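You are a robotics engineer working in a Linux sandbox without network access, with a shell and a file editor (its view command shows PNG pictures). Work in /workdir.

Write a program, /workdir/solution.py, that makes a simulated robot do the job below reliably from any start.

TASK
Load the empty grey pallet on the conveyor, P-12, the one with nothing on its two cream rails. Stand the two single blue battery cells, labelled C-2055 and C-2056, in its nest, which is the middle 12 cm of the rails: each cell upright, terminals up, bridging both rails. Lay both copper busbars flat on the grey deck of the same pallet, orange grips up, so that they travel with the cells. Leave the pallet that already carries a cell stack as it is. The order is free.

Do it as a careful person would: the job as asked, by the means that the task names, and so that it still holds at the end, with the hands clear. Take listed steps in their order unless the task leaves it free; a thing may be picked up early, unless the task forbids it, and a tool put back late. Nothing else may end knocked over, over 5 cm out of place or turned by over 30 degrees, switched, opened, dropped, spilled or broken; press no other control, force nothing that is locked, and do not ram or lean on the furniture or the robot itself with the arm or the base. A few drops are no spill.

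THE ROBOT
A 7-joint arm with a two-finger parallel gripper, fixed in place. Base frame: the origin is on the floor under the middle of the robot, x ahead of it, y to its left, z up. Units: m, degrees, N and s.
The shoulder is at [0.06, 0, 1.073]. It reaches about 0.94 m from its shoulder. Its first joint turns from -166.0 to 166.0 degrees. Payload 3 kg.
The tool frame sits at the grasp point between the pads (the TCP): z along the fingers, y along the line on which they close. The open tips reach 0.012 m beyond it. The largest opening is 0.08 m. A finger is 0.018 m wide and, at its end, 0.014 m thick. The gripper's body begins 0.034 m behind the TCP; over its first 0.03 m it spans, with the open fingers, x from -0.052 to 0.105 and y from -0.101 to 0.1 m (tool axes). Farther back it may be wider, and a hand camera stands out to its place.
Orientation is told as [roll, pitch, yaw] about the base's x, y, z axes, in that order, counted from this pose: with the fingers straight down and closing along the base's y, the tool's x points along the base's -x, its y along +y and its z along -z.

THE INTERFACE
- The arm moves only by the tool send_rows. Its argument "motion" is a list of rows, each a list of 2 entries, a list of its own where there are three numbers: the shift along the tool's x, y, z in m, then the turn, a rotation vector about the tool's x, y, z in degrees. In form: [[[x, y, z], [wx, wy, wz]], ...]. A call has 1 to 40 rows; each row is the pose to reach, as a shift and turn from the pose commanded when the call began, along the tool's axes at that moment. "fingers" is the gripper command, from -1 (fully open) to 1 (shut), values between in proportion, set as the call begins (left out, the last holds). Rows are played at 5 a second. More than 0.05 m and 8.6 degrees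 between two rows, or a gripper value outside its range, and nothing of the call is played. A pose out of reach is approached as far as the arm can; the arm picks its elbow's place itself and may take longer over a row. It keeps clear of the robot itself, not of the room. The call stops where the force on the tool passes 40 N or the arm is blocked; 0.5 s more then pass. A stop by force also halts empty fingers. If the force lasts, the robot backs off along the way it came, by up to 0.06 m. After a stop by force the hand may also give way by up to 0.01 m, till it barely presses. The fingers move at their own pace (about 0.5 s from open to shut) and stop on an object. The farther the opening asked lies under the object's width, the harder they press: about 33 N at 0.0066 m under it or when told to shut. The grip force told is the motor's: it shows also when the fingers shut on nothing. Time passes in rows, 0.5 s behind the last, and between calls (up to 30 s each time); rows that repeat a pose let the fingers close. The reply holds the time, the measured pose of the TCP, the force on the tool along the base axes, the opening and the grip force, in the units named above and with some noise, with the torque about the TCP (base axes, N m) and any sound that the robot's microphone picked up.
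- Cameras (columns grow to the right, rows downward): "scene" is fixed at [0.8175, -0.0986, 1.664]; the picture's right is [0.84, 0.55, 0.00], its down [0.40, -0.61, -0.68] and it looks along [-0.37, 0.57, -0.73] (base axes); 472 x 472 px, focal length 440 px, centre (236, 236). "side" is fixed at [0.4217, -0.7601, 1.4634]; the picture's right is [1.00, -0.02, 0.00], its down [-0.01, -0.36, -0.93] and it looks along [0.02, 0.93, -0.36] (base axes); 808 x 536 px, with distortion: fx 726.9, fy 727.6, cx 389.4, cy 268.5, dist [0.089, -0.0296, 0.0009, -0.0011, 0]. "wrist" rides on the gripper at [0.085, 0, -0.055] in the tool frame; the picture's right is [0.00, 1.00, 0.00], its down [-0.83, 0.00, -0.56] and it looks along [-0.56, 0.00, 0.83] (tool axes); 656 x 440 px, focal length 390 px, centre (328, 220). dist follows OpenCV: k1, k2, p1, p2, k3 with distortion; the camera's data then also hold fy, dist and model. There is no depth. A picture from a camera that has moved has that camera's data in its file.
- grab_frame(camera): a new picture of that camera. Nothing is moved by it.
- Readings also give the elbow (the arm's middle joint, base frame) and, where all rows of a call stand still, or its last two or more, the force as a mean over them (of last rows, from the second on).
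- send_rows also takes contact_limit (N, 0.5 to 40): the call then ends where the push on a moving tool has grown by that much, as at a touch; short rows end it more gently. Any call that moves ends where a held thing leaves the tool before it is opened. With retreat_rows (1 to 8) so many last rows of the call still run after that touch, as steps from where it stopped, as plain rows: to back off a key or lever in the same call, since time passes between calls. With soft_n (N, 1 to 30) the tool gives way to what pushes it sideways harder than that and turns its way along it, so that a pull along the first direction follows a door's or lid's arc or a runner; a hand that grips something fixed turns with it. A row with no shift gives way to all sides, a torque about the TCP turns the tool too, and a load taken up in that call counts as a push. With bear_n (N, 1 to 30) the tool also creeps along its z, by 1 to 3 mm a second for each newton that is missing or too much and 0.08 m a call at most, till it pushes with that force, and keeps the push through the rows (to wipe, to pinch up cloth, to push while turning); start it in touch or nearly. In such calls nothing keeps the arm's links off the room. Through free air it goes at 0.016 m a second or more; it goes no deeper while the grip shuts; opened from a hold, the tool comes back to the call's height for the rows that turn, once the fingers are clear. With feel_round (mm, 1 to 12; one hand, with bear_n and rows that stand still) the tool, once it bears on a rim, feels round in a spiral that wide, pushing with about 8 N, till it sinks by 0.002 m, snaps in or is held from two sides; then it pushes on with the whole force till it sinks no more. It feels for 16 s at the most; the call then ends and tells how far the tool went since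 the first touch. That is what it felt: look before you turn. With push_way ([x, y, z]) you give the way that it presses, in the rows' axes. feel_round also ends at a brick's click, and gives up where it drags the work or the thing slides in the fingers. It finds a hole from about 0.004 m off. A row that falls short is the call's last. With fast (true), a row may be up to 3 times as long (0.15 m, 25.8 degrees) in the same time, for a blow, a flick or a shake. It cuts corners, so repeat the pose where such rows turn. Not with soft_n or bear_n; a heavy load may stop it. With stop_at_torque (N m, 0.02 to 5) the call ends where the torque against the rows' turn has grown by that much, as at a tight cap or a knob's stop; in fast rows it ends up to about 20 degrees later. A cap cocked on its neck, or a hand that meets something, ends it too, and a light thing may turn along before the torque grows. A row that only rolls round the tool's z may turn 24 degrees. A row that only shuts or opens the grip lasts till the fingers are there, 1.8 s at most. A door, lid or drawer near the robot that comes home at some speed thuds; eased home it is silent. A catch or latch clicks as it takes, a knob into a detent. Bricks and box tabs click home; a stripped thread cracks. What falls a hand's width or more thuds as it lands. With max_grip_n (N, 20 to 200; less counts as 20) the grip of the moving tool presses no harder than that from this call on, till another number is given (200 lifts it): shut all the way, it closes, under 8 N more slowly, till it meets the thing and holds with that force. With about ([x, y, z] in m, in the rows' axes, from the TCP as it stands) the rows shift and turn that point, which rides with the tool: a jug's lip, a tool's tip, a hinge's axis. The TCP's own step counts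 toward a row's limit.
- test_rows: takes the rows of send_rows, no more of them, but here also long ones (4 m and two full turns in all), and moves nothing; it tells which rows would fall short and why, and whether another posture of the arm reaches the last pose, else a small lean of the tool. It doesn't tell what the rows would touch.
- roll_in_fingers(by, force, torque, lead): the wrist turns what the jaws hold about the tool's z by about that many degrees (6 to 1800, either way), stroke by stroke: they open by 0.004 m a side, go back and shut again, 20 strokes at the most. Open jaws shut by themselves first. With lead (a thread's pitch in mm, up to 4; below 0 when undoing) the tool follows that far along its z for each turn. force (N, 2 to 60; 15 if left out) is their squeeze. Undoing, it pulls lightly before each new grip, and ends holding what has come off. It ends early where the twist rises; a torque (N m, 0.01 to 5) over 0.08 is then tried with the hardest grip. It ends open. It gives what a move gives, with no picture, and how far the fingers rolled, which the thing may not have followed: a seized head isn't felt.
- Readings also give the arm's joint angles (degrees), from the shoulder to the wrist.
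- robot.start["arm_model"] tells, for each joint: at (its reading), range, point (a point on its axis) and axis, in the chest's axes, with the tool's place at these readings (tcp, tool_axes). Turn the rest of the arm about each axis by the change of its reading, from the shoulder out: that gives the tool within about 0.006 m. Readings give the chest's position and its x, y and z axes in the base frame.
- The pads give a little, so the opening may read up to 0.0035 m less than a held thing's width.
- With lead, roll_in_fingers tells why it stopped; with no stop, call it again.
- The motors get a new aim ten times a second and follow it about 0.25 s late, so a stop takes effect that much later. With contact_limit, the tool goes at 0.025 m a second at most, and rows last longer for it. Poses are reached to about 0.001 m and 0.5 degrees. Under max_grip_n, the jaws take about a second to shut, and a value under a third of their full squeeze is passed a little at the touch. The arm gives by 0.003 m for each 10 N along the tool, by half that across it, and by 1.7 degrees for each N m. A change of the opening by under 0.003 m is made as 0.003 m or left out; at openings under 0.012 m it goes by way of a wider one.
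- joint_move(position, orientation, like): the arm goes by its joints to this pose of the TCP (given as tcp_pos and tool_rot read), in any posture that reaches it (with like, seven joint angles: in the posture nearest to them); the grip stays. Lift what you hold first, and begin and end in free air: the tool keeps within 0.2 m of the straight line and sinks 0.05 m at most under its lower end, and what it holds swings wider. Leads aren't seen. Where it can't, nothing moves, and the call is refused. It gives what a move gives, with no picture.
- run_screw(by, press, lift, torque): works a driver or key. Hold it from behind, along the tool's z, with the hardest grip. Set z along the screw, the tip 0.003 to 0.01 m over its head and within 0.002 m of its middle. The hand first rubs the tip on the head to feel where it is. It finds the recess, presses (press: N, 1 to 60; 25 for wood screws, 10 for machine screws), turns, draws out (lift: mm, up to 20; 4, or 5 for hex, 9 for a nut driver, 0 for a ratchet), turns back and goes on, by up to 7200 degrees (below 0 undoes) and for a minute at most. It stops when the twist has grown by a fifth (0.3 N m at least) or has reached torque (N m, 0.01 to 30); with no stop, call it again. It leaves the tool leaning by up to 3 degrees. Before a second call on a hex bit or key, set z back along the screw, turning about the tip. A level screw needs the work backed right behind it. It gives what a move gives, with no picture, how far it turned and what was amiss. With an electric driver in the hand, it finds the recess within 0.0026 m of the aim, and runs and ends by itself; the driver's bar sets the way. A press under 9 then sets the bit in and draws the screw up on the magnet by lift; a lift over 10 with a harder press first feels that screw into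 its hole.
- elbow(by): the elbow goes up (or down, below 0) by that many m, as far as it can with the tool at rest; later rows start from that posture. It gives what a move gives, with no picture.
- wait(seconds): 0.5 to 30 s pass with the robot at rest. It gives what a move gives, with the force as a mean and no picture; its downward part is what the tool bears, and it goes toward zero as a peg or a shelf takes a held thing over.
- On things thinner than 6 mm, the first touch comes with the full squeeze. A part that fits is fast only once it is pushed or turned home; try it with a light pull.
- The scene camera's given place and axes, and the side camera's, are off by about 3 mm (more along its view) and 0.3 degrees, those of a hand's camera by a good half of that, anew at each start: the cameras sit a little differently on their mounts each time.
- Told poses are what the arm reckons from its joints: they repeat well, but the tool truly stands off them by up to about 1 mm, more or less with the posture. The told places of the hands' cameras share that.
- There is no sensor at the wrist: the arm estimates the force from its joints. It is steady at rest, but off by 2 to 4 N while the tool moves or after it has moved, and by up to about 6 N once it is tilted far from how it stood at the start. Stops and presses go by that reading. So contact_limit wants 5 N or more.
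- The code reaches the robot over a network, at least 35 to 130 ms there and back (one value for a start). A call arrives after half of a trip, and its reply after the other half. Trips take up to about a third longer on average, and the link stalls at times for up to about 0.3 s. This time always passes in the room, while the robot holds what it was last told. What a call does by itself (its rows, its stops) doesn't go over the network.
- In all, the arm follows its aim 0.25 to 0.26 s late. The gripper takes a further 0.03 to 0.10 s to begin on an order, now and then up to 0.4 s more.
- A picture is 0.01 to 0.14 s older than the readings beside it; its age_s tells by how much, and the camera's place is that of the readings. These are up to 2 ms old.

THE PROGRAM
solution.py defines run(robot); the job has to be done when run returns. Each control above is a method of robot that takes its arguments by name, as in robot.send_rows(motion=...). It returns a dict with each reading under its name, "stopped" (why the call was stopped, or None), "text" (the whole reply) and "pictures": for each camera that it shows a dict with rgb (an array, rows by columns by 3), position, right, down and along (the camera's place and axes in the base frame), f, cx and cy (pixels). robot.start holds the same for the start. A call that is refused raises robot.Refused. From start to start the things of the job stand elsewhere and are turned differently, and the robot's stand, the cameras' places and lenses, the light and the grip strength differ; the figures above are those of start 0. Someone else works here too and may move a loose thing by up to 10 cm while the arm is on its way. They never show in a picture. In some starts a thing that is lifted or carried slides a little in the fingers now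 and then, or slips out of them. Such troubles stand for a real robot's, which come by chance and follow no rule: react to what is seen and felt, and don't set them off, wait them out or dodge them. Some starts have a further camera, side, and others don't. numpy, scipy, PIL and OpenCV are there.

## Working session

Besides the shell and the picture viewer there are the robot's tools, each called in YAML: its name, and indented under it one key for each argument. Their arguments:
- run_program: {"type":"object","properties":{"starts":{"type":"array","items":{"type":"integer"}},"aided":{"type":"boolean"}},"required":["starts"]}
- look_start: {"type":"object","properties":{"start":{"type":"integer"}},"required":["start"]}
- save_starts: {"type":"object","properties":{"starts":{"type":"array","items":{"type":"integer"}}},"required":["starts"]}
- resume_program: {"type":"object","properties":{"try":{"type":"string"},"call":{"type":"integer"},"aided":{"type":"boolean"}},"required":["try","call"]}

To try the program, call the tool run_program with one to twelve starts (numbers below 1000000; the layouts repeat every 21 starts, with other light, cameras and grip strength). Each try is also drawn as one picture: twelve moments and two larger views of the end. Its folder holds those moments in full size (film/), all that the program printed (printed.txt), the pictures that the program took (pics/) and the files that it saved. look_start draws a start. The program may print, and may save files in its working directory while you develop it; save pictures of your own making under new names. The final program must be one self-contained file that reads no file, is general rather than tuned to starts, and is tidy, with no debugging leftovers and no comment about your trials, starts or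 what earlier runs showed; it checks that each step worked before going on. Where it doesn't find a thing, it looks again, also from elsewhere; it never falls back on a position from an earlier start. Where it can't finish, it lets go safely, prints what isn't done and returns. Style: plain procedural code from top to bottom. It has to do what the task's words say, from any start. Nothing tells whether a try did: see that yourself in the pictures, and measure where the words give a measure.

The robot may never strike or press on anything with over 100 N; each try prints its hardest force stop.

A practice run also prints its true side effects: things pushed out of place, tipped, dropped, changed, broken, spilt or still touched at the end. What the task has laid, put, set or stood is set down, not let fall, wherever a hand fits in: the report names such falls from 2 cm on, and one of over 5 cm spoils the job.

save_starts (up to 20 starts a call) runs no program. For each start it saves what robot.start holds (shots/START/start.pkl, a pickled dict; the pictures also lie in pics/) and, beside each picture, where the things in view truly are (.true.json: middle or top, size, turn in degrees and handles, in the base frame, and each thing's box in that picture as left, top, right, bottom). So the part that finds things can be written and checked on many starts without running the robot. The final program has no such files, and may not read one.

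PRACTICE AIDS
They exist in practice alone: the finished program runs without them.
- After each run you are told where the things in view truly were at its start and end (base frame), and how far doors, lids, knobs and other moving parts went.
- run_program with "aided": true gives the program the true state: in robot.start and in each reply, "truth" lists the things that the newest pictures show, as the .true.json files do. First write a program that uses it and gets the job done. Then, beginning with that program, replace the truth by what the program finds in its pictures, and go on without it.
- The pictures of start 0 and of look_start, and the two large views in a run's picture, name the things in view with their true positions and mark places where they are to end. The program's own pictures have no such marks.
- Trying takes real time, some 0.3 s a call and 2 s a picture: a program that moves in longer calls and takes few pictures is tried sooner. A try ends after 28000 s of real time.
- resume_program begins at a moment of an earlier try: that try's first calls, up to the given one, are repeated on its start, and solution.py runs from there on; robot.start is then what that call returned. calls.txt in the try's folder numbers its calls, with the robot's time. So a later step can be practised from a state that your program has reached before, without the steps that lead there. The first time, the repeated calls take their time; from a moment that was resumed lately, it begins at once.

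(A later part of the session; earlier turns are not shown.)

```bash
cd /workdir && cat build.sh && wc -l src/*.py && cat src/a_head.py src/b_vision.py
```

```text
#!/bin/bash
# build.sh [hook]: joins the sources into solution.py
cd /workdir
python - "$@" <<'PY'
import sys
parts=[open(f'src/{k}.py').read().strip('\n') for k in ('a_head','b_vision','c_plan','d_motion','e_job')]
s='\n\n\n'.join(parts)+'\n'
for h in sys.argv[1:]: s+=open(f'dev/{h}.py').read()
open('solution.py','w').write(s)
PY
python -c "import solution"
  198 src/a_head.py
  274 src/b_vision.py
  219 src/c_plan.py
   96 src/d_motion.py
  213 src/e_job.py
 1000 total
"""Load the empty pallet with two battery cells and two copper busbars.

Poses are 4 x 4 matrices in the base frame. The hand's frame has its origin at
the TCP, x pointing away from the wrist camera, y along the closing line and z
up the wrist. The pallet's frame has its origin on the floor under the nest, x
across the rails away from the robot and y along them, away from the tray.
A thing is a dict of its "kind" and its "pose"; its frame lies in its middle,
with x along its length and z toward its terminals or its grip.
"""

from itertools import product

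import cv2
import numpy as np
from numpy.linalg import inv, norm
from scipy.spatial.transform import Rotation


# ---------------------------------------------------------------- dimensions

def boxes(*rows):
    """Boxes in m, from rows of x0, x1, y0, y1, z0, z1 in mm."""
    return np.array(rows, float).reshape(-1, 3, 2) / 1000


def mirrored(*rows):
    """The boxes together with their mirror images in x and in y."""
    both = [[*sorted((sx * x0, sx * x1)), *sorted((sy * y0, sy * y1)), z0, z1]
            for x0, x1, y0, y1, z0, z1 in rows for sx in (1, -1) for sy in (1, -1)]
    return boxes(*np.unique(both, axis=0))


TRAY_Z, DECK_Z, RAIL_Z = 0.851, 0.899, 0.951

SHAPES = {
    "cell": mirrored((-74, 74, -13.25, 13.25, -47.5, 43.5),     # can
                     (44, 66, -9, 9, 43.5, 47.5)),              # terminals
    "busbar": boxes((-45, 45, -10.5, 10.5, -7, -4),             # copper
                    (-22, 22, -12.5, 12.5, -7, 7)),             # grip
    "pallet": mirrored((47.5, 77.5, -190, 190, 899, 951),       # rails
                       (47.5, 77.5, 63, 77, 951, 961),          # ends of the nest
                       (77.5, 85.5, 22, 48, 933, 961),          # side tabs
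                       (53, 77.5, 175, 190, 951, 963)),         # end blocks
}

# What stands around the empty pallet, in its frame.
STATION = boxes((-115, 115, -232, 210, 600, 899),               # its deck
                (-215, -115, -230, -190, 600, 900),             # its stopper
                (-160, 135, -950, -232, 600, 851),              # tray and conveyor
                (-400, -160, -950, -232, 600, 872),             # fittings beside the tray
                (135, 400, -815, -345, 600, 887),               # loaded pallet
                (173, 345, -772, -384, 600, 950),               # its rails
                (178, 340, -660, -495, 600, 1040))              # its stack
POST = boxes((150, 260, -350, -240, 600, 1800))                 # cable post

HAND = boxes((-21, 21, -101, 101, 34, 47),                      # body, in three tiers
             (-26, 26, -101, 101, 47, 56),
             (-32, 32, -101, 101, 56, 110),
             (30, 52, -15, 15, 45, 110),                        # box on its front
             (-105, -65, -45, 45, 50, 100),                     # camera
             (-55, 55, -55, 55, 110, 280))                      # wrist

# Where the things go, as x, y, z and yaw in the pallet's frame.
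PLACES = {
    "cell": [(0, 0.034, RAIL_Z + 0.0475, 0), (0, -0.034, RAIL_Z + 0.0475, 0)],
    "busbar": [(x, y, DECK_Z + 0.007, 90) for y in (-0.154, 0.154) for x in (0.013, -0.019)],
}

# Where the hand stands to look, in the pallet's frame: at the pallet, at the tray, then from other sides.
VIEWS = [(-0.045, -0.02, 1.17, 0), (-0.18, -0.57, 1.151, 0), (-0.05, -0.36, 1.17, -90),
         (-0.06, -0.68, 1.17, 90), (-0.04, -0.3, 1.17, 90), (-0.02, 0.1, 1.17, -90)]
VIEW_ALONG_RAILS = (-0.02, -0.15, 1.17, 90)

SHOULDER = np.array([0.06, 0, 1.073])
TOOL_AXES = np.array([-1, 1, -1])       # signs that take the hand's axes to the tool's
HOVER = {"cell": 0.075, "busbar": 0.1}  # distance of the last look from a grip
RELEASE = 0.012                         # how far the fingers open to let go
MOST_STEPS, MOST_SETBACKS = 40, 10      # in all, and failed ones in a row


# ------------------------------------------------------------------ geometry

def pose(x=0.0, y=0.0, z=0.0, roll=0.0, pitch=0.0, yaw=0.0):
    """A pose, or a stack of them, from a place and angles in degrees."""
    values = np.stack(np.broadcast_arrays(x, y, z, roll, pitch, yaw), -1).astype(float)
    result = np.zeros(values.shape[:-1] + (4, 4))
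    result[..., :3, :3] = Rotation.from_euler("xyz", values[..., 3:], degrees=True).as_matrix()
    result[..., :3, 3] = values[..., :3]
    result[..., 3, 3] = 1
    return result


def transform(frame, points):
    return np.asarray(points, float) @ frame[:3, :3].T + frame[:3, 3]


def raised(frame, height):
    return pose(z=height) @ frame


def heading(vector):
    return np.degrees(np.arctan2(vector[1], vector[0]))


def levelled(frame):
    """The level frame at the same place and with the same yaw."""
    return pose(*frame[:3, 3], yaw=heading(frame[:3, 0]))


def distance(a, b):
    return norm(a[:3, 3] - b[:3, 3])


def wrist_turn(hand):
    """The hand's yaw against the arm's direction, within the wrist's range."""
    return (heading(hand[:3, 0]) - heading(hand[:3, 3] - SHOULDER) + 135) % 360 - 135


def between(start, goal, step=0.04):
    """Hand poses on the straight way to the goal, turning as the wrist allows."""
    ends = []
    for hand in (start, goal):
        roll, pitch, _ = Rotation.from_matrix(hand[:3, :3]).as_euler("xyz", degrees=True)
        ends.append(np.r_[hand[:3, 3], roll, pitch, heading(hand[:3, 3] - SHOULDER) + wrist_turn(hand)])
    change = ends[1] - ends[0]
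    count = int(max(norm(change[:3]) / step, np.abs(change[3:]).sum() / 7.5)) + 1
    return list(pose(*(ends[0] + np.outer(np.arange(1, count + 1) / count, change)).T))


def solid(thing):
    return thing["pose"], SHAPES[thing["kind"]]


def station(job):
    return [(job["pallet"], shape) for shape in (STATION, SHAPES["pallet"], POST)]


def hand_shape(opening):
    y = opening * 500
    return np.vstack([HAND, mirrored((-9, 9, y, y + 14, -12, 0), (-9, 9, y, y + 20, 0, 12),
                                     (-10, 10, y, y + 26, 12, 34))])


def skin(shape, spacing=0.015):
    """Points over the undersides and the upright edges of the boxes."""
    points = []
    for box in shape:
        x, y, z = (np.linspace(low, high, int((high - low) / spacing) + 2) for low, high in box)
        points += [*product(x, y, z[:1]), *product(box[0], box[1], z[1:])]
    return np.array(points)


def gap(points, solids):
    """The least distance from the points to the solids; below zero inside one."""
    least = 1.0
    for frame, shape in solids:
        local = transform(inv(frame), points)[:, None]
        least = min(least, np.maximum(shape[..., 0] - local, local - shape[..., 1]).max(-1).min())
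    return least


def reachable(hand):
    """Whether the arm gets its wrist, 0.207 m over the TCP, to this pose."""
    arm = transform(hand, (0, 0, 0.207)) - SHOULDER
    along = arm @ hand[:3, 2]
    stretch = np.hypot(along, np.sqrt(arm @ arm - along ** 2) - 0.088)
    return stretch < 0.712 and -105 < wrist_turn(hand) < 185


def drawn_in(hand):
    """The pose, brought nearer to the shoulder as far as the arm's reach needs it."""
    inward = (SHOULDER - hand[:3, 3]) * (1, 1, 0)
    for _ in range(60):
        if reachable(hand):
            break
        hand = pose(*(0.003 * inward / norm(inward))) @ hand
    return hand


def attitude(thing):
    """How a thing lies: "upright", on its "side" or "over" on its top."""
    up = thing["pose"][2, 2]
    return "upright" if up > 0.7 else "side" if up > -0.7 else "over"


def in_place(job, thing):
    local = inv(job["pallet"]) @ thing["pose"]
    x, y, z = local[:3, 3]
    if thing["kind"] == "cell":
        return (local[2, 2] > np.cos(np.radians(3)) and abs(local[1, 0]) < 0.1
                and abs(x) < 0.008 and abs(abs(y) - 0.034) < 0.011 and abs(z - 0.0475 - RAIL_Z) < 0.005)
    return (local[2, 2] > np.cos(np.radians(8)) and abs(x) < 0.04 and abs(y) < 0.19
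            and abs(z - 0.007 - DECK_Z) < 0.008)


def settled(job, thing):
    """Whether a thing is in its place and was set down there, rather than having fallen into it."""
    return in_place(job, thing) and any(distance(thing["pose"], laid) < 0.015 for laid in job["laid"])
# -------------------------------------------------------------------- vision

def outline(spacing, *parts):
    """A model for the cameras: points along the edges of a thing's coloured faces.

    A part is some boxes, those of their faces that have its colour ("x" is the
    low side, "X" the high one), and how much it is expected to exceed what
    surrounds it in lightness, warmth and chroma. Each point gets a row of its
    place, the way out of the face, a normal that has to face the camera for the
    edge to show, one that has to face away from it, and the expected contrast.
    """
    normals = dict(zip("xyzXYZ", np.vstack([-np.eye(3), np.eye(3)])))
    every = np.vstack([shape for shape, _, _ in parts])
    rows = []
    for shape, faces, contrast in parts:
        for box, face, side in product(shape, faces, normals):
            front, beside = normals[face], normals[side]
            if front @ beside:
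                continue
            along = np.abs(np.cross(front, beside))
            half = (box[:, 1] - box[:, 0]) / 2
            count = max(3, round(2 * half @ along / spacing))
            for share in (np.arange(count) + 0.5) / count * 2 - 1:
                point = box.mean(1) + half * (front + beside + share * along)
                out, back = (front + beside, beside) if side in faces else (beside, -front)
                beyond = point + 0.0005 * (front + beside)
                if gap(beyond[None], [(np.eye(4), every)]) > 0:
                    rows.append([*point, *out, *front, *back, *contrast])
    return np.array(rows, np.float32)


ALL = "xyzXYZ"
CELL_PARTS = [(mirrored((-73.8, 73.8, -13, 13, -47.5, 43)), "xyzXY", (0, -2, 0)),       # blue can
              (mirrored((-35.5, 35.5, -13, 13, -13, 23)), "yY", (0.7, 1, 0)),           # side labels
              (mirrored((-74.2, 74.2, -11.3, 11.3, -3.2, 9.5)), "xX", (0.7, 1, 0)),     # end labels
              (mirrored((44, 66.2, -9, 9, 43, 47.5)), "Z", (1.5, 0, 0)),                # terminals
              (mirrored((-10.2, 10.2, -5.2, 5.2, 43, 43.5)), "Z", (1.5, 0, 0))]         # vent
BUSBAR_PARTS = [(mirrored((-45, 45, -10.7, 10.7, -7, -4)), ALL, (0, 0.6, 1)),           # copper
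                (mirrored((-21, 21, -11.5, 11.5, -5, 6)), ALL, (0, 0.3, 1.2)),          # grip
                (mirrored((-21.5, 21.5, -11, 11, -7.2, -7)), "z", (0, 0.3, 1.2))]       # its underside
RAILS = mirrored((47.5, 77.5, -190, 190, 899, 951))
MODELS = {
    "cell": outline(0.012, *CELL_PARTS),
    "held cell": outline(0.004, *CELL_PARTS),
    "busbar": outline(0.008, *BUSBAR_PARTS),
    "rails": outline(0.05, (RAILS, ALL, (0, 12, 0)), (RAILS, "Z", (2, 0, 0))),
    "pallet": outline(0.025, (SHAPES["pallet"], ALL, (0, 12, 0)), (SHAPES["pallet"], "Z", (3, 0, 0))),
}
LEAST_SCORE = {"cell": 0.4, "held cell": 0.36, "busbar": 0.42, "pallet": 0.4}

ON_SUPPORT = (0.002, 0.002, 0, 1.5, 1.5, 2, 0)      # how far a fit lets a resting thing stray
MOST_AFLOAT = {"cell": 0.03, "busbar": 0.005}       # how far over its support it may be found

# The ways a thing comes to rest: its roll, and the height of its middle.
RESTS = {"cell": {"upright": (0, 0.0475), "side": (90, 0.01325)},
         "busbar": {"upright": (0, 0.007), "side": (90, 0.0125), "over": (180, 0.007)}}

# Where things may rest: x and y ranges in the pallet's frame, and the height.
SUPPORTS = [((-0.24, 0.14), (-0.88, -0.25), TRAY_Z), ((-0.11, 0.11), (-0.23, 0.21), DECK_Z),
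            ((-0.08, 0.08), (-0.19, 0.19), RAIL_Z)]


def make_view(picture):
    """A picture as layers of lightness, warmth, chroma and free depth, with its projection."""
    rgb = cv2.GaussianBlur(picture["rgb"].astype(np.float32), (0, 0), 0.7) + 12
    light, tints = np.log(rgb.mean(2)), np.log(rgb[..., :1] / rgb[..., 1:])
    tints -= np.median(tints[light > np.median(light)], 0)
    warm = np.minimum(tints[..., 1], 0.25 + 3 * np.maximum(tints[..., 0], 0))      # red over blue, but not yellow
    layers = np.dstack([light, warm, warm * rgb.mean(2) / 150, np.full_like(warm, 9)])
    eye, axes = np.array(picture["position"]), np.array([picture[key] for key in ("right", "down", "along")])
    lens = np.array([[picture["f"], 0, picture["cx"] - 0.5], [0, picture["f"], picture["cy"] - 0.5], [0, 0, 1]])
    return {"layers": layers, "eye": eye, "f": picture["f"], "matrix": lens @ np.c_[axes, -axes @ eye]}


def screened(view, solids, ahead=0.0):
    """The view with all marked as hidden that lies behind these solids, or up to so far before them."""
    height, width = view["layers"].shape[:2]
    v, u = np.mgrid[1.5:height:4, 1.5:width:4]
    rays = np.dstack([u, v, np.ones_like(u)]) @ inv(view["matrix"][:, :3]).T
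    depth = np.full(u.shape, 9, np.float32)
    for frame, shape in solids:
        origin, ways = transform(inv(frame), view["eye"]), rays @ frame[:3, :3]
        for box in shape + (-0.002, 0.002):
            hits = (box - origin[:, None]) / ways[..., None]
            near, far = hits.min(-1).max(-1), hits.max(-1).min(-1)
            depth = np.where((0 < near) & (near < far), np.minimum(depth, near - ahead), depth)
    layers = view["layers"].copy()
    depth = cv2.resize(depth, (width, height), interpolation=cv2.INTER_NEAREST)
    layers[..., 3] = np.minimum(layers[..., 3], depth)
    return dict(view, layers=layers)


def sample(view, projected):
    """The layers at projected points, given as (pose, 3, point); all zero outside the picture."""
    depth = np.maximum(projected[:, 2], 1e-4)
    return cv2.remap(view["layers"], projected[:, 0] / depth, projected[:, 1] / depth, cv2.INTER_LINEAR)


def fitness(view, model, poses, reach=0.0):
    """How well the model's edges match the view at each pose, from -1 to 1.

    The picture is compared just inside and just outside each edge, this far
    from it or a pixel at least.
    """
    point, out, front, back, contrast = np.split(model, (3, 6, 9, 12), 1)
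    eye = np.einsum("nji,nj->ni", poses[:, :3, :3], view["eye"] - poses[:, :3, 3]).astype(np.float32)
    facing = (eye @ front.T > (point * front).sum(1)) & (eye @ back.T < (point * back).sum(1))
    matrix = (view["matrix"] @ poses).astype(np.float32)
    edge = matrix[..., :3] @ point.T + matrix[..., 3:]
    step = matrix[..., :3] @ out.T * np.maximum(np.float32(reach), edge[:, 2:] / np.float32(view["f"]))
    inside, outside = sample(view, edge - step), sample(view, edge + step)
    shown = facing & (edge[:, 2] < np.minimum(inside[..., 3], outside[..., 3]))
    match = np.tanh(np.einsum("npl,pl->np", (inside - outside)[..., :3], contrast))
    return (match * shown).sum(1) / (0.7 * shown.sum(1) + 0.3 * facing.sum(1) + 1)


def fit(view, model, start, spread, reach=0.004):
    """The best pose near the start, by the cross-entropy method.

    The spread is the start's doubt in its level frame: x, y, z, roll, pitch,
    yaw, and last the distance from the camera.
    """
    random = np.random.default_rng(0)
    level = levelled(start)
    ray = transform(inv(level), view["eye"])
    mean, root = np.zeros(7), np.eye(7)

    def poses(draws):
        values = draws * spread
        place = values[:, :3] + values[:, 6:] * ray / norm(ray)
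        return level @ pose(*place.T, *values[:, 3:6].T) @ inv(level) @ start

    for shrink in 0.8 ** np.arange(16):
        draws = mean + random.standard_normal((120, 7)) @ root.T
        scores = fitness(view, model, poses(draws), reach * shrink) - 0.002 * (draws ** 2).sum(1)
        best = draws[np.argsort(scores)[-15:]]
        scatter = 0.6 * (best - mean).T @ (best - mean) / len(best) + 0.25 * root @ root.T
        mean, root = best.mean(0), np.linalg.cholesky(scatter)
    return poses(mean[None])[0]


def rating(view, model, frame):
    """The fitness of a single pose, forgiving up to two pixels."""
    reach = 1.7 * norm(transform(frame, model[:, :3].mean(0)) - view["eye"]) / view["f"]
    return fitness(view, model, frame[None], max(reach, 0.0006))[0]


def grid(*ranges):
    """All combinations of the values, as one array for each range."""
    return [values.ravel() for values in np.meshgrid(*ranges)]


def shortlist(view, model, poses, reach, keep):
    """The poses that match best, the best first."""
    scores = [fitness(view, model, poses[first:first + 2000], reach) for first in range(0, len(poses), 2000)]
    return poses[np.argsort(-np.concatenate(scores))[:keep]]


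def search(view, model, poses, spread, reach, tries):
    """The best of some fits, begun at those poses that match well and are unlike each other."""
    poses = shortlist(view, model, poses, reach, 500)
    fits = []
    while len(poses) and len(fits) < tries:
        fits.append(fit(view, model, poses[0], spread, reach))
        apart = np.abs((poses - poses[0]) @ (model[::20, :3] @ np.eye(3, 4) + (0, 0, 0, 1)).T).max((1, 2))
        poses = poses[apart > 2.5 * reach]
    return max(fits, key=lambda frame: rating(view, model, frame))


def sample_at(view, points):
    """The layers where these points of the room appear."""
    projected = (view["matrix"][:, :3] @ points.T + view["matrix"][:, 3:]).astype(np.float32)
    return np.concatenate([sample(view, projected[None, :, first:first + 30000])[0]
                           for first in range(0, len(points), 30000)])


def spot_pallet(view):
    """The likeliest pose within reach of a pallet whose rails are bare all along, or None."""
    x, y, turn = grid(np.arange(-0.95, 0.95, 0.015), np.arange(-0.95, 0.95, 0.015), np.arange(-90, 90, 5))
    poses = pose(x, y, yaw=heading((x, y)) + turn)[np.abs(np.hypot(x, y) - 0.7) < 0.25]
    tops = np.array(grid((-0.0625, 0.0625), np.linspace(-0.17, 0.17, 7), RAIL_Z, 1))
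    warm = sample_at(view, (poses @ tops)[:, :3].transpose(0, 2, 1).reshape(-1, 3))[:, 1]
    cream = np.exp(-((warm - 0.13) / 0.08) ** 2).reshape(len(poses), -1).mean(1)
    likely = np.argsort(-cream)[:1500]
    scores = fitness(view, MODELS["rails"], poses[likely], 0.01) * cream[likely]
    return poses[likely[scores.argmax()]] if scores.max() > 0.22 else None


def measure_pallet(view, guess):
    """The pallet's pose in a close view, searched for around the guess."""
    x, y, yaw = grid(np.arange(-0.04, 0.04, 0.004), np.arange(-0.12, 0.12, 0.004), np.arange(-7.5, 8, 1.5))
    poses = shortlist(view, MODELS["rails"], guess @ pose(x, y, yaw=yaw), 0.004, 500)
    return search(view, MODELS["pallet"], poses, (0.002, 0.002, 0.002, 0, 0, 0.7, 0), 0.003, 3)


def resting(kind, lie, spots, yaws):
    """The poses of a thing that rests in this way on these spots with these yaws."""
    roll, height = RESTS[kind][lie]
    poses = np.repeat(pose(z=height, roll=roll, yaw=yaws)[None], len(spots), 0)
    poses[..., :3, 3] += spots[:, None]
    return poses.reshape(-1, 4, 4)


def measure(view, thing):
    """The thing as the view shows it near where it is thought to be, or None.

    It counts as upright only where that matches clearly best, and is taken to
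    rest on the nearest support unless a propped-up pose matches clearly better.
    """
    kind, model = thing["kind"], MODELS[thing["kind"]]
    foot = thing["pose"][:3, 3] - (0, 0, RESTS[kind][attitude(thing)][1])
    support = min((z for _, _, z in SUPPORTS), key=lambda z: abs(z - foot[2]))
    foot = view["eye"] + (foot - view["eye"]) * (support - view["eye"][2]) / (foot[2] - view["eye"][2])
    spots = foot + np.transpose(grid(*[np.arange(-0.015, 0.016, 0.003)] * 2, 0))
    yaws = heading(thing["pose"][:3, 0]) + np.add(*grid(np.arange(-15, 16, 3), (0, 180)))
    fits = {lie: search(view, model, resting(kind, lie, spots, yaws), ON_SUPPORT, 0.003, 2) for lie in RESTS[kind]}
    best = fits[max(fits, key=lambda lie: rating(view, model, fits[lie]) - 0.05 * (lie == "upright"))]
    free = fit(view, model, best, (0.003, 0.003, 0, 4, 4, 2, 0.008))
    afloat = transform(free, skin(SHAPES[kind]))[:, 2].min() - support
    if -0.004 < afloat < MOST_AFLOAT[kind] and rating(view, model, free) > rating(view, model, best) + 0.06:
        best = free
    score = rating(view, model, best)
    return {"kind": kind, "pose": best, "score": score} if score > LEAST_SCORE[kind] else None


def find_things(view, pallet):
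    """The cells and busbars that the view shows on the supports around the pallet."""
    spots = np.vstack([transform(pallet, np.transpose(grid(np.arange(*x, 0.006), np.arange(*y, 0.006), z)))
                       for x, y, z in SUPPORTS])
    view = screened(view, [(pallet, SHAPES["pallet"])])
    found = []
    for kind in RESTS:
        model, poses = MODELS[kind], []
        for lie, (_, height) in RESTS[kind].items():
            _, warm, _, depth = sample_at(view, spots + (0, 0, height)).T
            likely = spots[(depth > 0) & ((warm > 0.6) | (kind == "cell"))]
            if len(likely):
                yaws = np.arange(0, 360 if lie == "side" else 180, 6)
                poses.append(shortlist(view, model[::5], resting(kind, lie, likely, yaws), 0.005, 3000))
        unexplained = screened(view, [solid(thing) for thing in found])
        for _ in range(3 if poses else 0):
            guess = search(unexplained, model, np.vstack(poses), ON_SUPPORT, 0.004, 8)
            thing = measure(unexplained, {"kind": kind, "pose": guess})
            if not thing:
                break
            found.append(thing)
            unexplained = screened(unexplained, [solid(thing)], 0.1)
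    return found


def distinct(things):
    """The two best seen things of each kind, none of them counted twice."""
    kept = []
    for thing in sorted(things, key=lambda thing: -thing["score"]):
        alike = [other for other in kept if other["kind"] == thing["kind"]]
        if len(alike) < 2 and gap(thing["pose"][None, :3, 3], [solid(other) for other in alike]) > 0.005:
            kept.append(thing)
    return kept


def measure_held(view, hand, held, along, down):
    """The pose in the hand of the cell that it holds; as believed before if the view leaves doubt.

    It is searched for up to so far along its length and so far down.
    """
    model = MODELS["held cell"]
    x, y, z, pitch = grid(np.arange(-along, along, 0.0015), np.linspace(-0.004, 0.004, 5),
                          np.arange(-down, 0.005, 0.002), (-3, 0, 3))
    poses = shortlist(view, model[::5], hand @ pose(x, y, z, pitch=pitch) @ held, 0.0015, 1000)
    seen = search(view, model, poses, (0.001, 0.001, 0.001, 1.5, 1, 0.3, 0), 0.0012, 6)
    if rating(view, model, seen) < LEAST_SCORE["held cell"]:
        return held
    change = inv(hand) @ seen @ inv(held)
    return pose(change[0, 3], 0, change[2, 3], pitch=-np.degrees(np.arcsin(change[2, 0]))) @ held
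```

```bash
cd /workdir && cat src/c_plan.py src/d_motion.py
```

```text
# ------------------------------------------------------------------ planning

def obstacles(job, thing):
    return [solid(other) for other in job["things"] if other is not thing]


def crowding(job, thing, hands, opening):
    """A cost for how tight these hand poses are; infinite where one can't be taken."""
    if not all(reachable(hand) for hand in hands):
        return np.inf
    points = np.vstack([transform(hand, skin(hand_shape(opening))) for hand in hands])
    fixed, loose = gap(points, station(job)), gap(points, obstacles(job, thing))
    if fixed < 0.0009 or loose < -0.007:
        return np.inf
    return 300 * max(0, 0.008 - fixed) + 1000 * max(0, 0.006 - loose)


def grips(thing):
    """The ways to take a thing from above, each as a dict.

    "pick" is the hand's pose, "held" the thing's pose in the hand once the pads
    have squared it up, "width" what the fingers then span.
    """
    level = levelled(thing["pose"])
    found = []
    if thing["kind"] == "cell":
        for yaw, lean, roll, depth, opening in product(
                (0, 180), (4, 0, 8, 12, 15, 18), (0, 5, -5, 10, -10), (0.026, 0.022, 0.018),
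                (0.044, 0.037, 0.033)):
            grip = pose(z=0.0475 - depth, pitch=-lean, yaw=yaw)
            middle = transform(thing["pose"], grip[:3, 3])
            found.append({"pick": pose(*middle, roll, -lean, heading(level[:3, 0]) + yaw),
                          "held": inv(grip), "width": 0.0265, "opening": opening,
                          "cost": abs(lean - 4) / 10 + abs(roll) / 2 + (0.026 - depth) * 400
                          + {0.044: 0, 0.037: 1, 0.033: 2.6}[opening]})
    else:
        lying = pose() if attitude(thing) == "upright" else inv(level) @ thing["pose"]
        across, ends = {"upright": (0.025, 0), "side": (0.014, 0.008), "over": (0.025, None)}[attitude(thing)]
        ways = [(yaw, across, 0) for yaw in (0, 180)]
        if ends is not None:        # by the ends of its grip, the fingers passing beside any upright copper
            ways += [(yaw, 0.044, ends * lying[1, 2]) for yaw in (90, -90)]
        for (yaw, width, aside), lean in product(ways, (0, -4, 4, -12, 12, -20, 20, -30, 27)):
            tips = -0.0005 + 0.009 * abs(np.sin(np.radians(lean)))
            grip = pose(0, aside, tips, pitch=-lean, yaw=yaw) @ pose(z=0.012)
            if not aside or abs(lean) < 15:
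                found.append({"pick": level @ grip, "held": inv(grip) @ lying, "width": width,
                              "opening": width + 0.014, "cost": abs(lean) / 10 + 300 * abs(aside)})
    found = [grip for grip in found if reachable(raised(grip["pick"], 0.035))]
    for grip in found:
        grip["cost"] += abs(wrist_turn(grip["pick"])) / 100
    return sorted(found, key=lambda grip: grip["cost"])


def distrust(job, pick):
    """A cost for each earlier try at much the same pose that has failed."""
    return 4 * sum(distance(pick, tried) < 0.012 and norm(pick[:3, :3] - tried[:3, :3]) < 0.08
                   for tried in job["failed"])


def picking_cost(job, thing, grip):
    return grip["cost"] + distrust(job, grip["pick"]) + crowding(job, thing, [grip["pick"]], grip["opening"])


def laying_cost(job, thing, grip, goal):
    """The cost of leaving a thing at the goal with this grip."""
    hand = goal @ inv(grip["held"])
    if not reachable(raised(hand, 0.025)):
        return np.inf
    if gap(transform(goal, skin(SHAPES[thing["kind"]], 0.008)), obstacles(job, thing)) < 0.003:
        return np.inf
    return crowding(job, thing, [hand], grip["width"] + RELEASE) + abs(wrist_turn(hand)) / 50


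def plan_loading(job, thing):
    """The cheapest way to bring an upright thing to a free place on the pallet."""
    best = None
    for grip in grips(thing):
        if best and grip["cost"] > best["picking"] + 1:
            break
        picking = picking_cost(job, thing, grip)
        if picking == np.inf or (best and picking > best["picking"] + 1):
            continue
        for (rank, (x, y, z, yaw)), flip in product(enumerate(PLACES[thing["kind"]]), (0, 180)):
            goal = job["pallet"] @ pose(x, y, z, yaw=yaw + flip)
            laying = laying_cost(job, thing, grip, goal) + 3 * rank
            if laying < np.inf and (not best or picking + laying < best["cost"]):
                best = dict(grip, action="carry", goal=goal, cost=picking + laying, picking=picking)
    return best


def roomiest(job, thing, plans):
    """Of these ways to take the hand to a pose and along a path from there, the one with the most room."""
    for plan in plans:
        plan["cost"] += crowding(job, thing, [plan["pick"], *plan["path"]], plan["opening"])
        plan["cost"] += distrust(job, plan["pick"]) + abs(wrist_turn(plan["pick"])) / 100
    best = min(plans, key=lambda plan: plan["cost"], default=None)
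    return best if best and best["cost"] < np.inf else None


def plan_raising(job, thing):
    """Stand up a cell that lies flat, which is too wide for the jaws, by one of its terminals.

    The sides of the fingers come against the cell's top and pinch the terminal.
    They swing the cell up about its foot; on the tray they first draw it to a free place.
    """
    centre = thing["pose"][:3, 3]
    yaw = heading(thing["pose"][:3, 2])
    lying = pose(*centre, yaw=yaw)
    plans = []
    for spot in tray_spots(job, thing) if centre[2] < DECK_Z else [transform(lying, (-0.0475, 0, -0.01325))]:
        foot = pose(*spot, yaw=yaw)
        for side, flip in product((0.055, -0.055), (0, 180)):
            terminal = lying @ pose(0.0435, side)
            terminal[2, 3] += 0.0435 * thing["pose"][2, 2]
            arc = []
            for angle in np.radians((3, 15, 30, 45, 60, 74, 86)):
                corner = (0.093 * np.cos(angle) - 0.012 * np.sin(angle), side,
                          0.093 * np.sin(angle) + 0.012 * np.cos(angle))
                arc.append(foot @ pose(*corner) @ pose(0.009, 0, 0.012, yaw=flip))
            plans.append({"action": "pivot", "pick": terminal @ pose(0.016, 0, 0.01, yaw=flip),
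                          "path": [terminal @ pose(0.005, 0, 0.01, yaw=flip), *arc],
                          "width": 0.022, "opening": 0.033,
                          "cost": 20 * norm(transform(foot, (0.0475, 0, 0))[:2] - centre[:2])})
    return roomiest(job, thing, plans)


def plan_tipping(job, thing):
    """Roll a fallen busbar over by a quarter turn, toward lying on its copper.

    The sides of the fingers come against the copper, pinch the ends of the grip
    and lean over till the busbar is past its balance.
    """
    centre = thing["pose"][:3, 3]
    if attitude(thing) == "side":
        ways, copper, edge, height = [heading(-thing["pose"][:3, 2])], 0.004, 0.007, 0.0125
    else:
        across = heading(thing["pose"][:3, 1])
        ways, copper, edge, height = [across, across + 180], -0.0105, 0.0125, 0.007
    plans = []
    for yaw in ways:
        ground = pose(*centre[:2], centre[2] - height, yaw=yaw)
        corner = pose(z=0.0065, pitch=-15) @ pose(-0.009, 0, 0.012)
        hinge = ground @ pose(edge + 0.004, 0, 0.002)
        arc = [hinge @ pose(pitch=angle) @ pose(copper + 0.001 - edge) @ corner for angle in (0, 15, 30, 45, 62)]
        plans.append({"action": "pivot", "pick": ground @ pose(copper - 0.005) @ corner,
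                      "path": [ground @ pose(copper + 0.005) @ corner, *arc],
                      "width": 0.044, "opening": 0.054, "cost": 0})
    return roomiest(job, thing, plans)


def plan_direct(job, thing):
    """The next step for a thing from where it lies, or None."""
    if attitude(thing) == "upright":
        return plan_loading(job, thing)
    return (plan_raising if thing["kind"] == "cell" else plan_tipping)(job, thing)


def tray_spots(job, thing):
    """Free places along the middle of the tray, those nearest to the robot first."""
    spots = transform(job["pallet"], [(x, y, TRAY_Z) for x, y in product(
        (-0.025, 0.015), np.arange(-0.70, -0.48, 0.03))])
    others = obstacles(job, thing)
    free = [spot for spot in spots if gap(spot[None], others) > 0.06]
    return sorted(free, key=lambda spot: norm(spot - SHOULDER))


def plan_shifting(job, thing):
    """A move to a place on the tray from which the thing's next step can be done."""
    lie = attitude(thing)
    if thing["kind"] == "cell" and lie != "upright":
        return None
    rated = [(picking_cost(job, thing, grip), grip) for grip in grips(thing)]
    rated = sorted((pair for pair in rated if pair[0] < np.inf), key=lambda pair: pair[0])[:2]
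    height = 0.0475 if thing["kind"] == "cell" else 0.0125 if lie == "side" else 0.007
    roll = {"upright": 0, "side": 90 * np.sign(thing["pose"][2, 1]), "over": 180}[lie]
    for spot in tray_spots(job, thing):
        plans = []
        for (picking, grip), turn in product(rated, range(0, 360, 45)):
            goal = pose(*spot[:2], TRAY_Z + height, roll, 0, heading(job["pallet"][:3, 0]) + turn)
            laying = laying_cost(job, thing, grip, goal)
            moved = dict(thing, pose=goal)
            then = dict(job, things=[moved if other is thing else other for other in job["things"]])
            sequel = laying < np.inf and plan_direct(then, moved)
            if sequel:
                plans.append(dict(grip, action="carry", goal=goal, cost=picking + laying + sequel["cost"]))
        if plans:
            return min(plans, key=lambda plan: plan["cost"])
    return None


def plan_dragging(job, thing):
    """Draw a thing that the fingers can't get around toward the middle of the tray, pressing on its top."""
    centre = thing["pose"][:3, 3]
    top = transform(thing["pose"], skin(SHAPES[thing["kind"]]))[:, 2].max()
    ways = [(spot - centre) * (1, 1, 0) for spot in tray_spots(job, thing) if centre[2] < DECK_Z]
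    plans = []
    for way, turn, lean in product(ways[:3], range(0, 360, 45), (0, 15, 30)):
        tips = top + 0.004 + 0.009 * np.sin(np.radians(lean))
        pick = pose(*centre[:2], tips, 0, -lean, heading(job["pallet"][:3, 0]) + turn) @ pose(z=0.012)
        plans.append({"action": "drag", "pick": pick, "path": [pose(*way * 0.07 / max(0.07, norm(way))) @ pick],
                      "width": 0, "opening": 0, "cost": lean / 10})
    return roomiest(job, thing, plans)


def plan_step(job, thing):
    return plan_direct(job, thing) or plan_shifting(job, thing) or plan_dragging(job, thing)


def choose_step(job):
    """The thing to deal with next and the plan for it. Cells come first: they stand in the way."""
    waiting = [thing for thing in job["things"] if not settled(job, thing)]
    for kind, planner in [*product(PLACES, (plan_direct, plan_shifting)), *product(PLACES, [plan_dragging])]:
        plans = [(thing, planner(job, thing)) for thing in waiting if thing["kind"] == kind]
        plans = [(thing, plan) for thing, plan in plans if plan]
        if plans:
            return min(plans, key=lambda pair: pair[1]["cost"])
    return None, None


# -------------------------------------------------------------------- motion

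def hand_pose(job):
    return pose(*job["reply"]["tcp_pos"], *job["reply"]["tool_rot"])


def follow(job, path, **options):
    """Move the hand through the poses. False if the robot stopped or fell behind on the way."""
    while path:
        rows, path = between(hand_pose(job), path[0]) + path[1:20], path[20:]
        if len(rows) > 22:
            return False
        steps = inv(hand_pose(job)) @ np.array(rows + rows[-1:])
        turns = Rotation.from_matrix(steps[:, :3, :3]).as_rotvec(degrees=True)
        motion = np.stack([steps[:, :3, 3], turns], 1) * TOOL_AXES
        try:
            job["reply"] = job["robot"].send_rows(motion=motion.tolist(), **options)
        except job["robot"].Refused:
            return False
        if job["reply"]["stopped"]:
            return False
    return True


def through(job, waypoints, step=0.04, **options):
    path = [hand_pose(job)]
    for waypoint in waypoints:
        path += between(path[-1], waypoint, step)
    return follow(job, path[1:], **options)


def set_fingers(job, opening, force=200):
    """Open or shut the fingers where the hand stands; gives the opening reached."""
    job["reply"] = job["robot"].send_rows(motion=[[[0, 0, 0], [0, 0, 0]]] * 3,
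                                          fingers=1 - opening / 0.04, max_grip_n=force)
    return job["reply"]["opening"]


def holds(job, width):
    return abs(job["reply"]["opening"] - width) < 0.004 and job["reply"]["finger_force"] > 8


def room(hands, points, solids):
    return min(gap(transform(hand, points), solids) for hand in hands)


def route(job, goal, thing=None, held=None):
    """Waypoints up, aside, across and down to the goal: wide of the post and over all else."""
    start = hand_pose(job)
    points = skin(hand_shape(0.08 if held is None else job["reply"]["opening"]))
    if held is not None:
        points = np.vstack([points, transform(held, skin(SHAPES[thing["kind"]]))])
    *solids, post = obstacles(job, thing) + station(job)
    sidestep = max((pose(*(-width * job["pallet"][:3, 0])) for width in (0, 0.03, 0.06, 0.09)),
                   key=lambda step: round(min(0.04, room(between(step @ start, goal, 0.02), points, [post])), 2))
    least = 0.014 if held is None else max(0.002, room([goal], points, solids) - 0.001)
    for height in np.arange(max(start[2, 3], goal[2, 3]), 1.35, 0.01):
        first, aside, last = (drawn_in(raised(hand, height - hand[2, 3]))
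                              for hand in (start, sidestep @ start, goal))
        if all(room([hand], points, solids) > min(0.014, least + 0.2 * distance(hand, last))
               for hand in [first, *between(first, aside, 0.02), *between(aside, last, 0.02)]):
            break
    return [raised(start, np.clip(first[2, 3] - start[2, 3], 0, 0.03)), first, aside, last, goal]


def travel(job, goal):
    """Take the empty hand to the goal, or as far over it as is free, opening it once it has risen clear."""
    waypoints = route(job, drawn_in(goal))
    if room(waypoints[-1:], skin(hand_shape(0.08)), obstacles(job, None) + station(job)[:-1]) < 0.01:
        waypoints.pop()
    if distance(hand_pose(job), waypoints[1]) > 0.005 and not through(job, waypoints[:2], 0.015):
        return False
    return through(job, waypoints[2:], fingers=-1)


def lower(job, goal, tolerance, step=0.005, force=10):
    """Go gently to the goal, stopping at a touch. False if that comes too early."""
    for _ in range(2):
        through(job, [goal], step, contact_limit=force)
        if distance(hand_pose(job), goal) < tolerance:
            return True
    return False


def tidy_elbow(job):
    """Bring the elbow back over the arm if it has swung out to the side."""
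    joints, hand = job["reply"]["joint angles"], hand_pose(job)
    if abs(joints[2]) > 30:
        like = [heading(hand[:3, 3] - SHOULDER), 0, 0, joints[3], 0, joints[5], -wrist_turn(hand)]
        try:
            job["reply"] = job["robot"].joint_move(position=list(job["reply"]["tcp_pos"]),
                                                   orientation=list(job["reply"]["tool_rot"]), like=like)
        except job["robot"].Refused:
            pass
```

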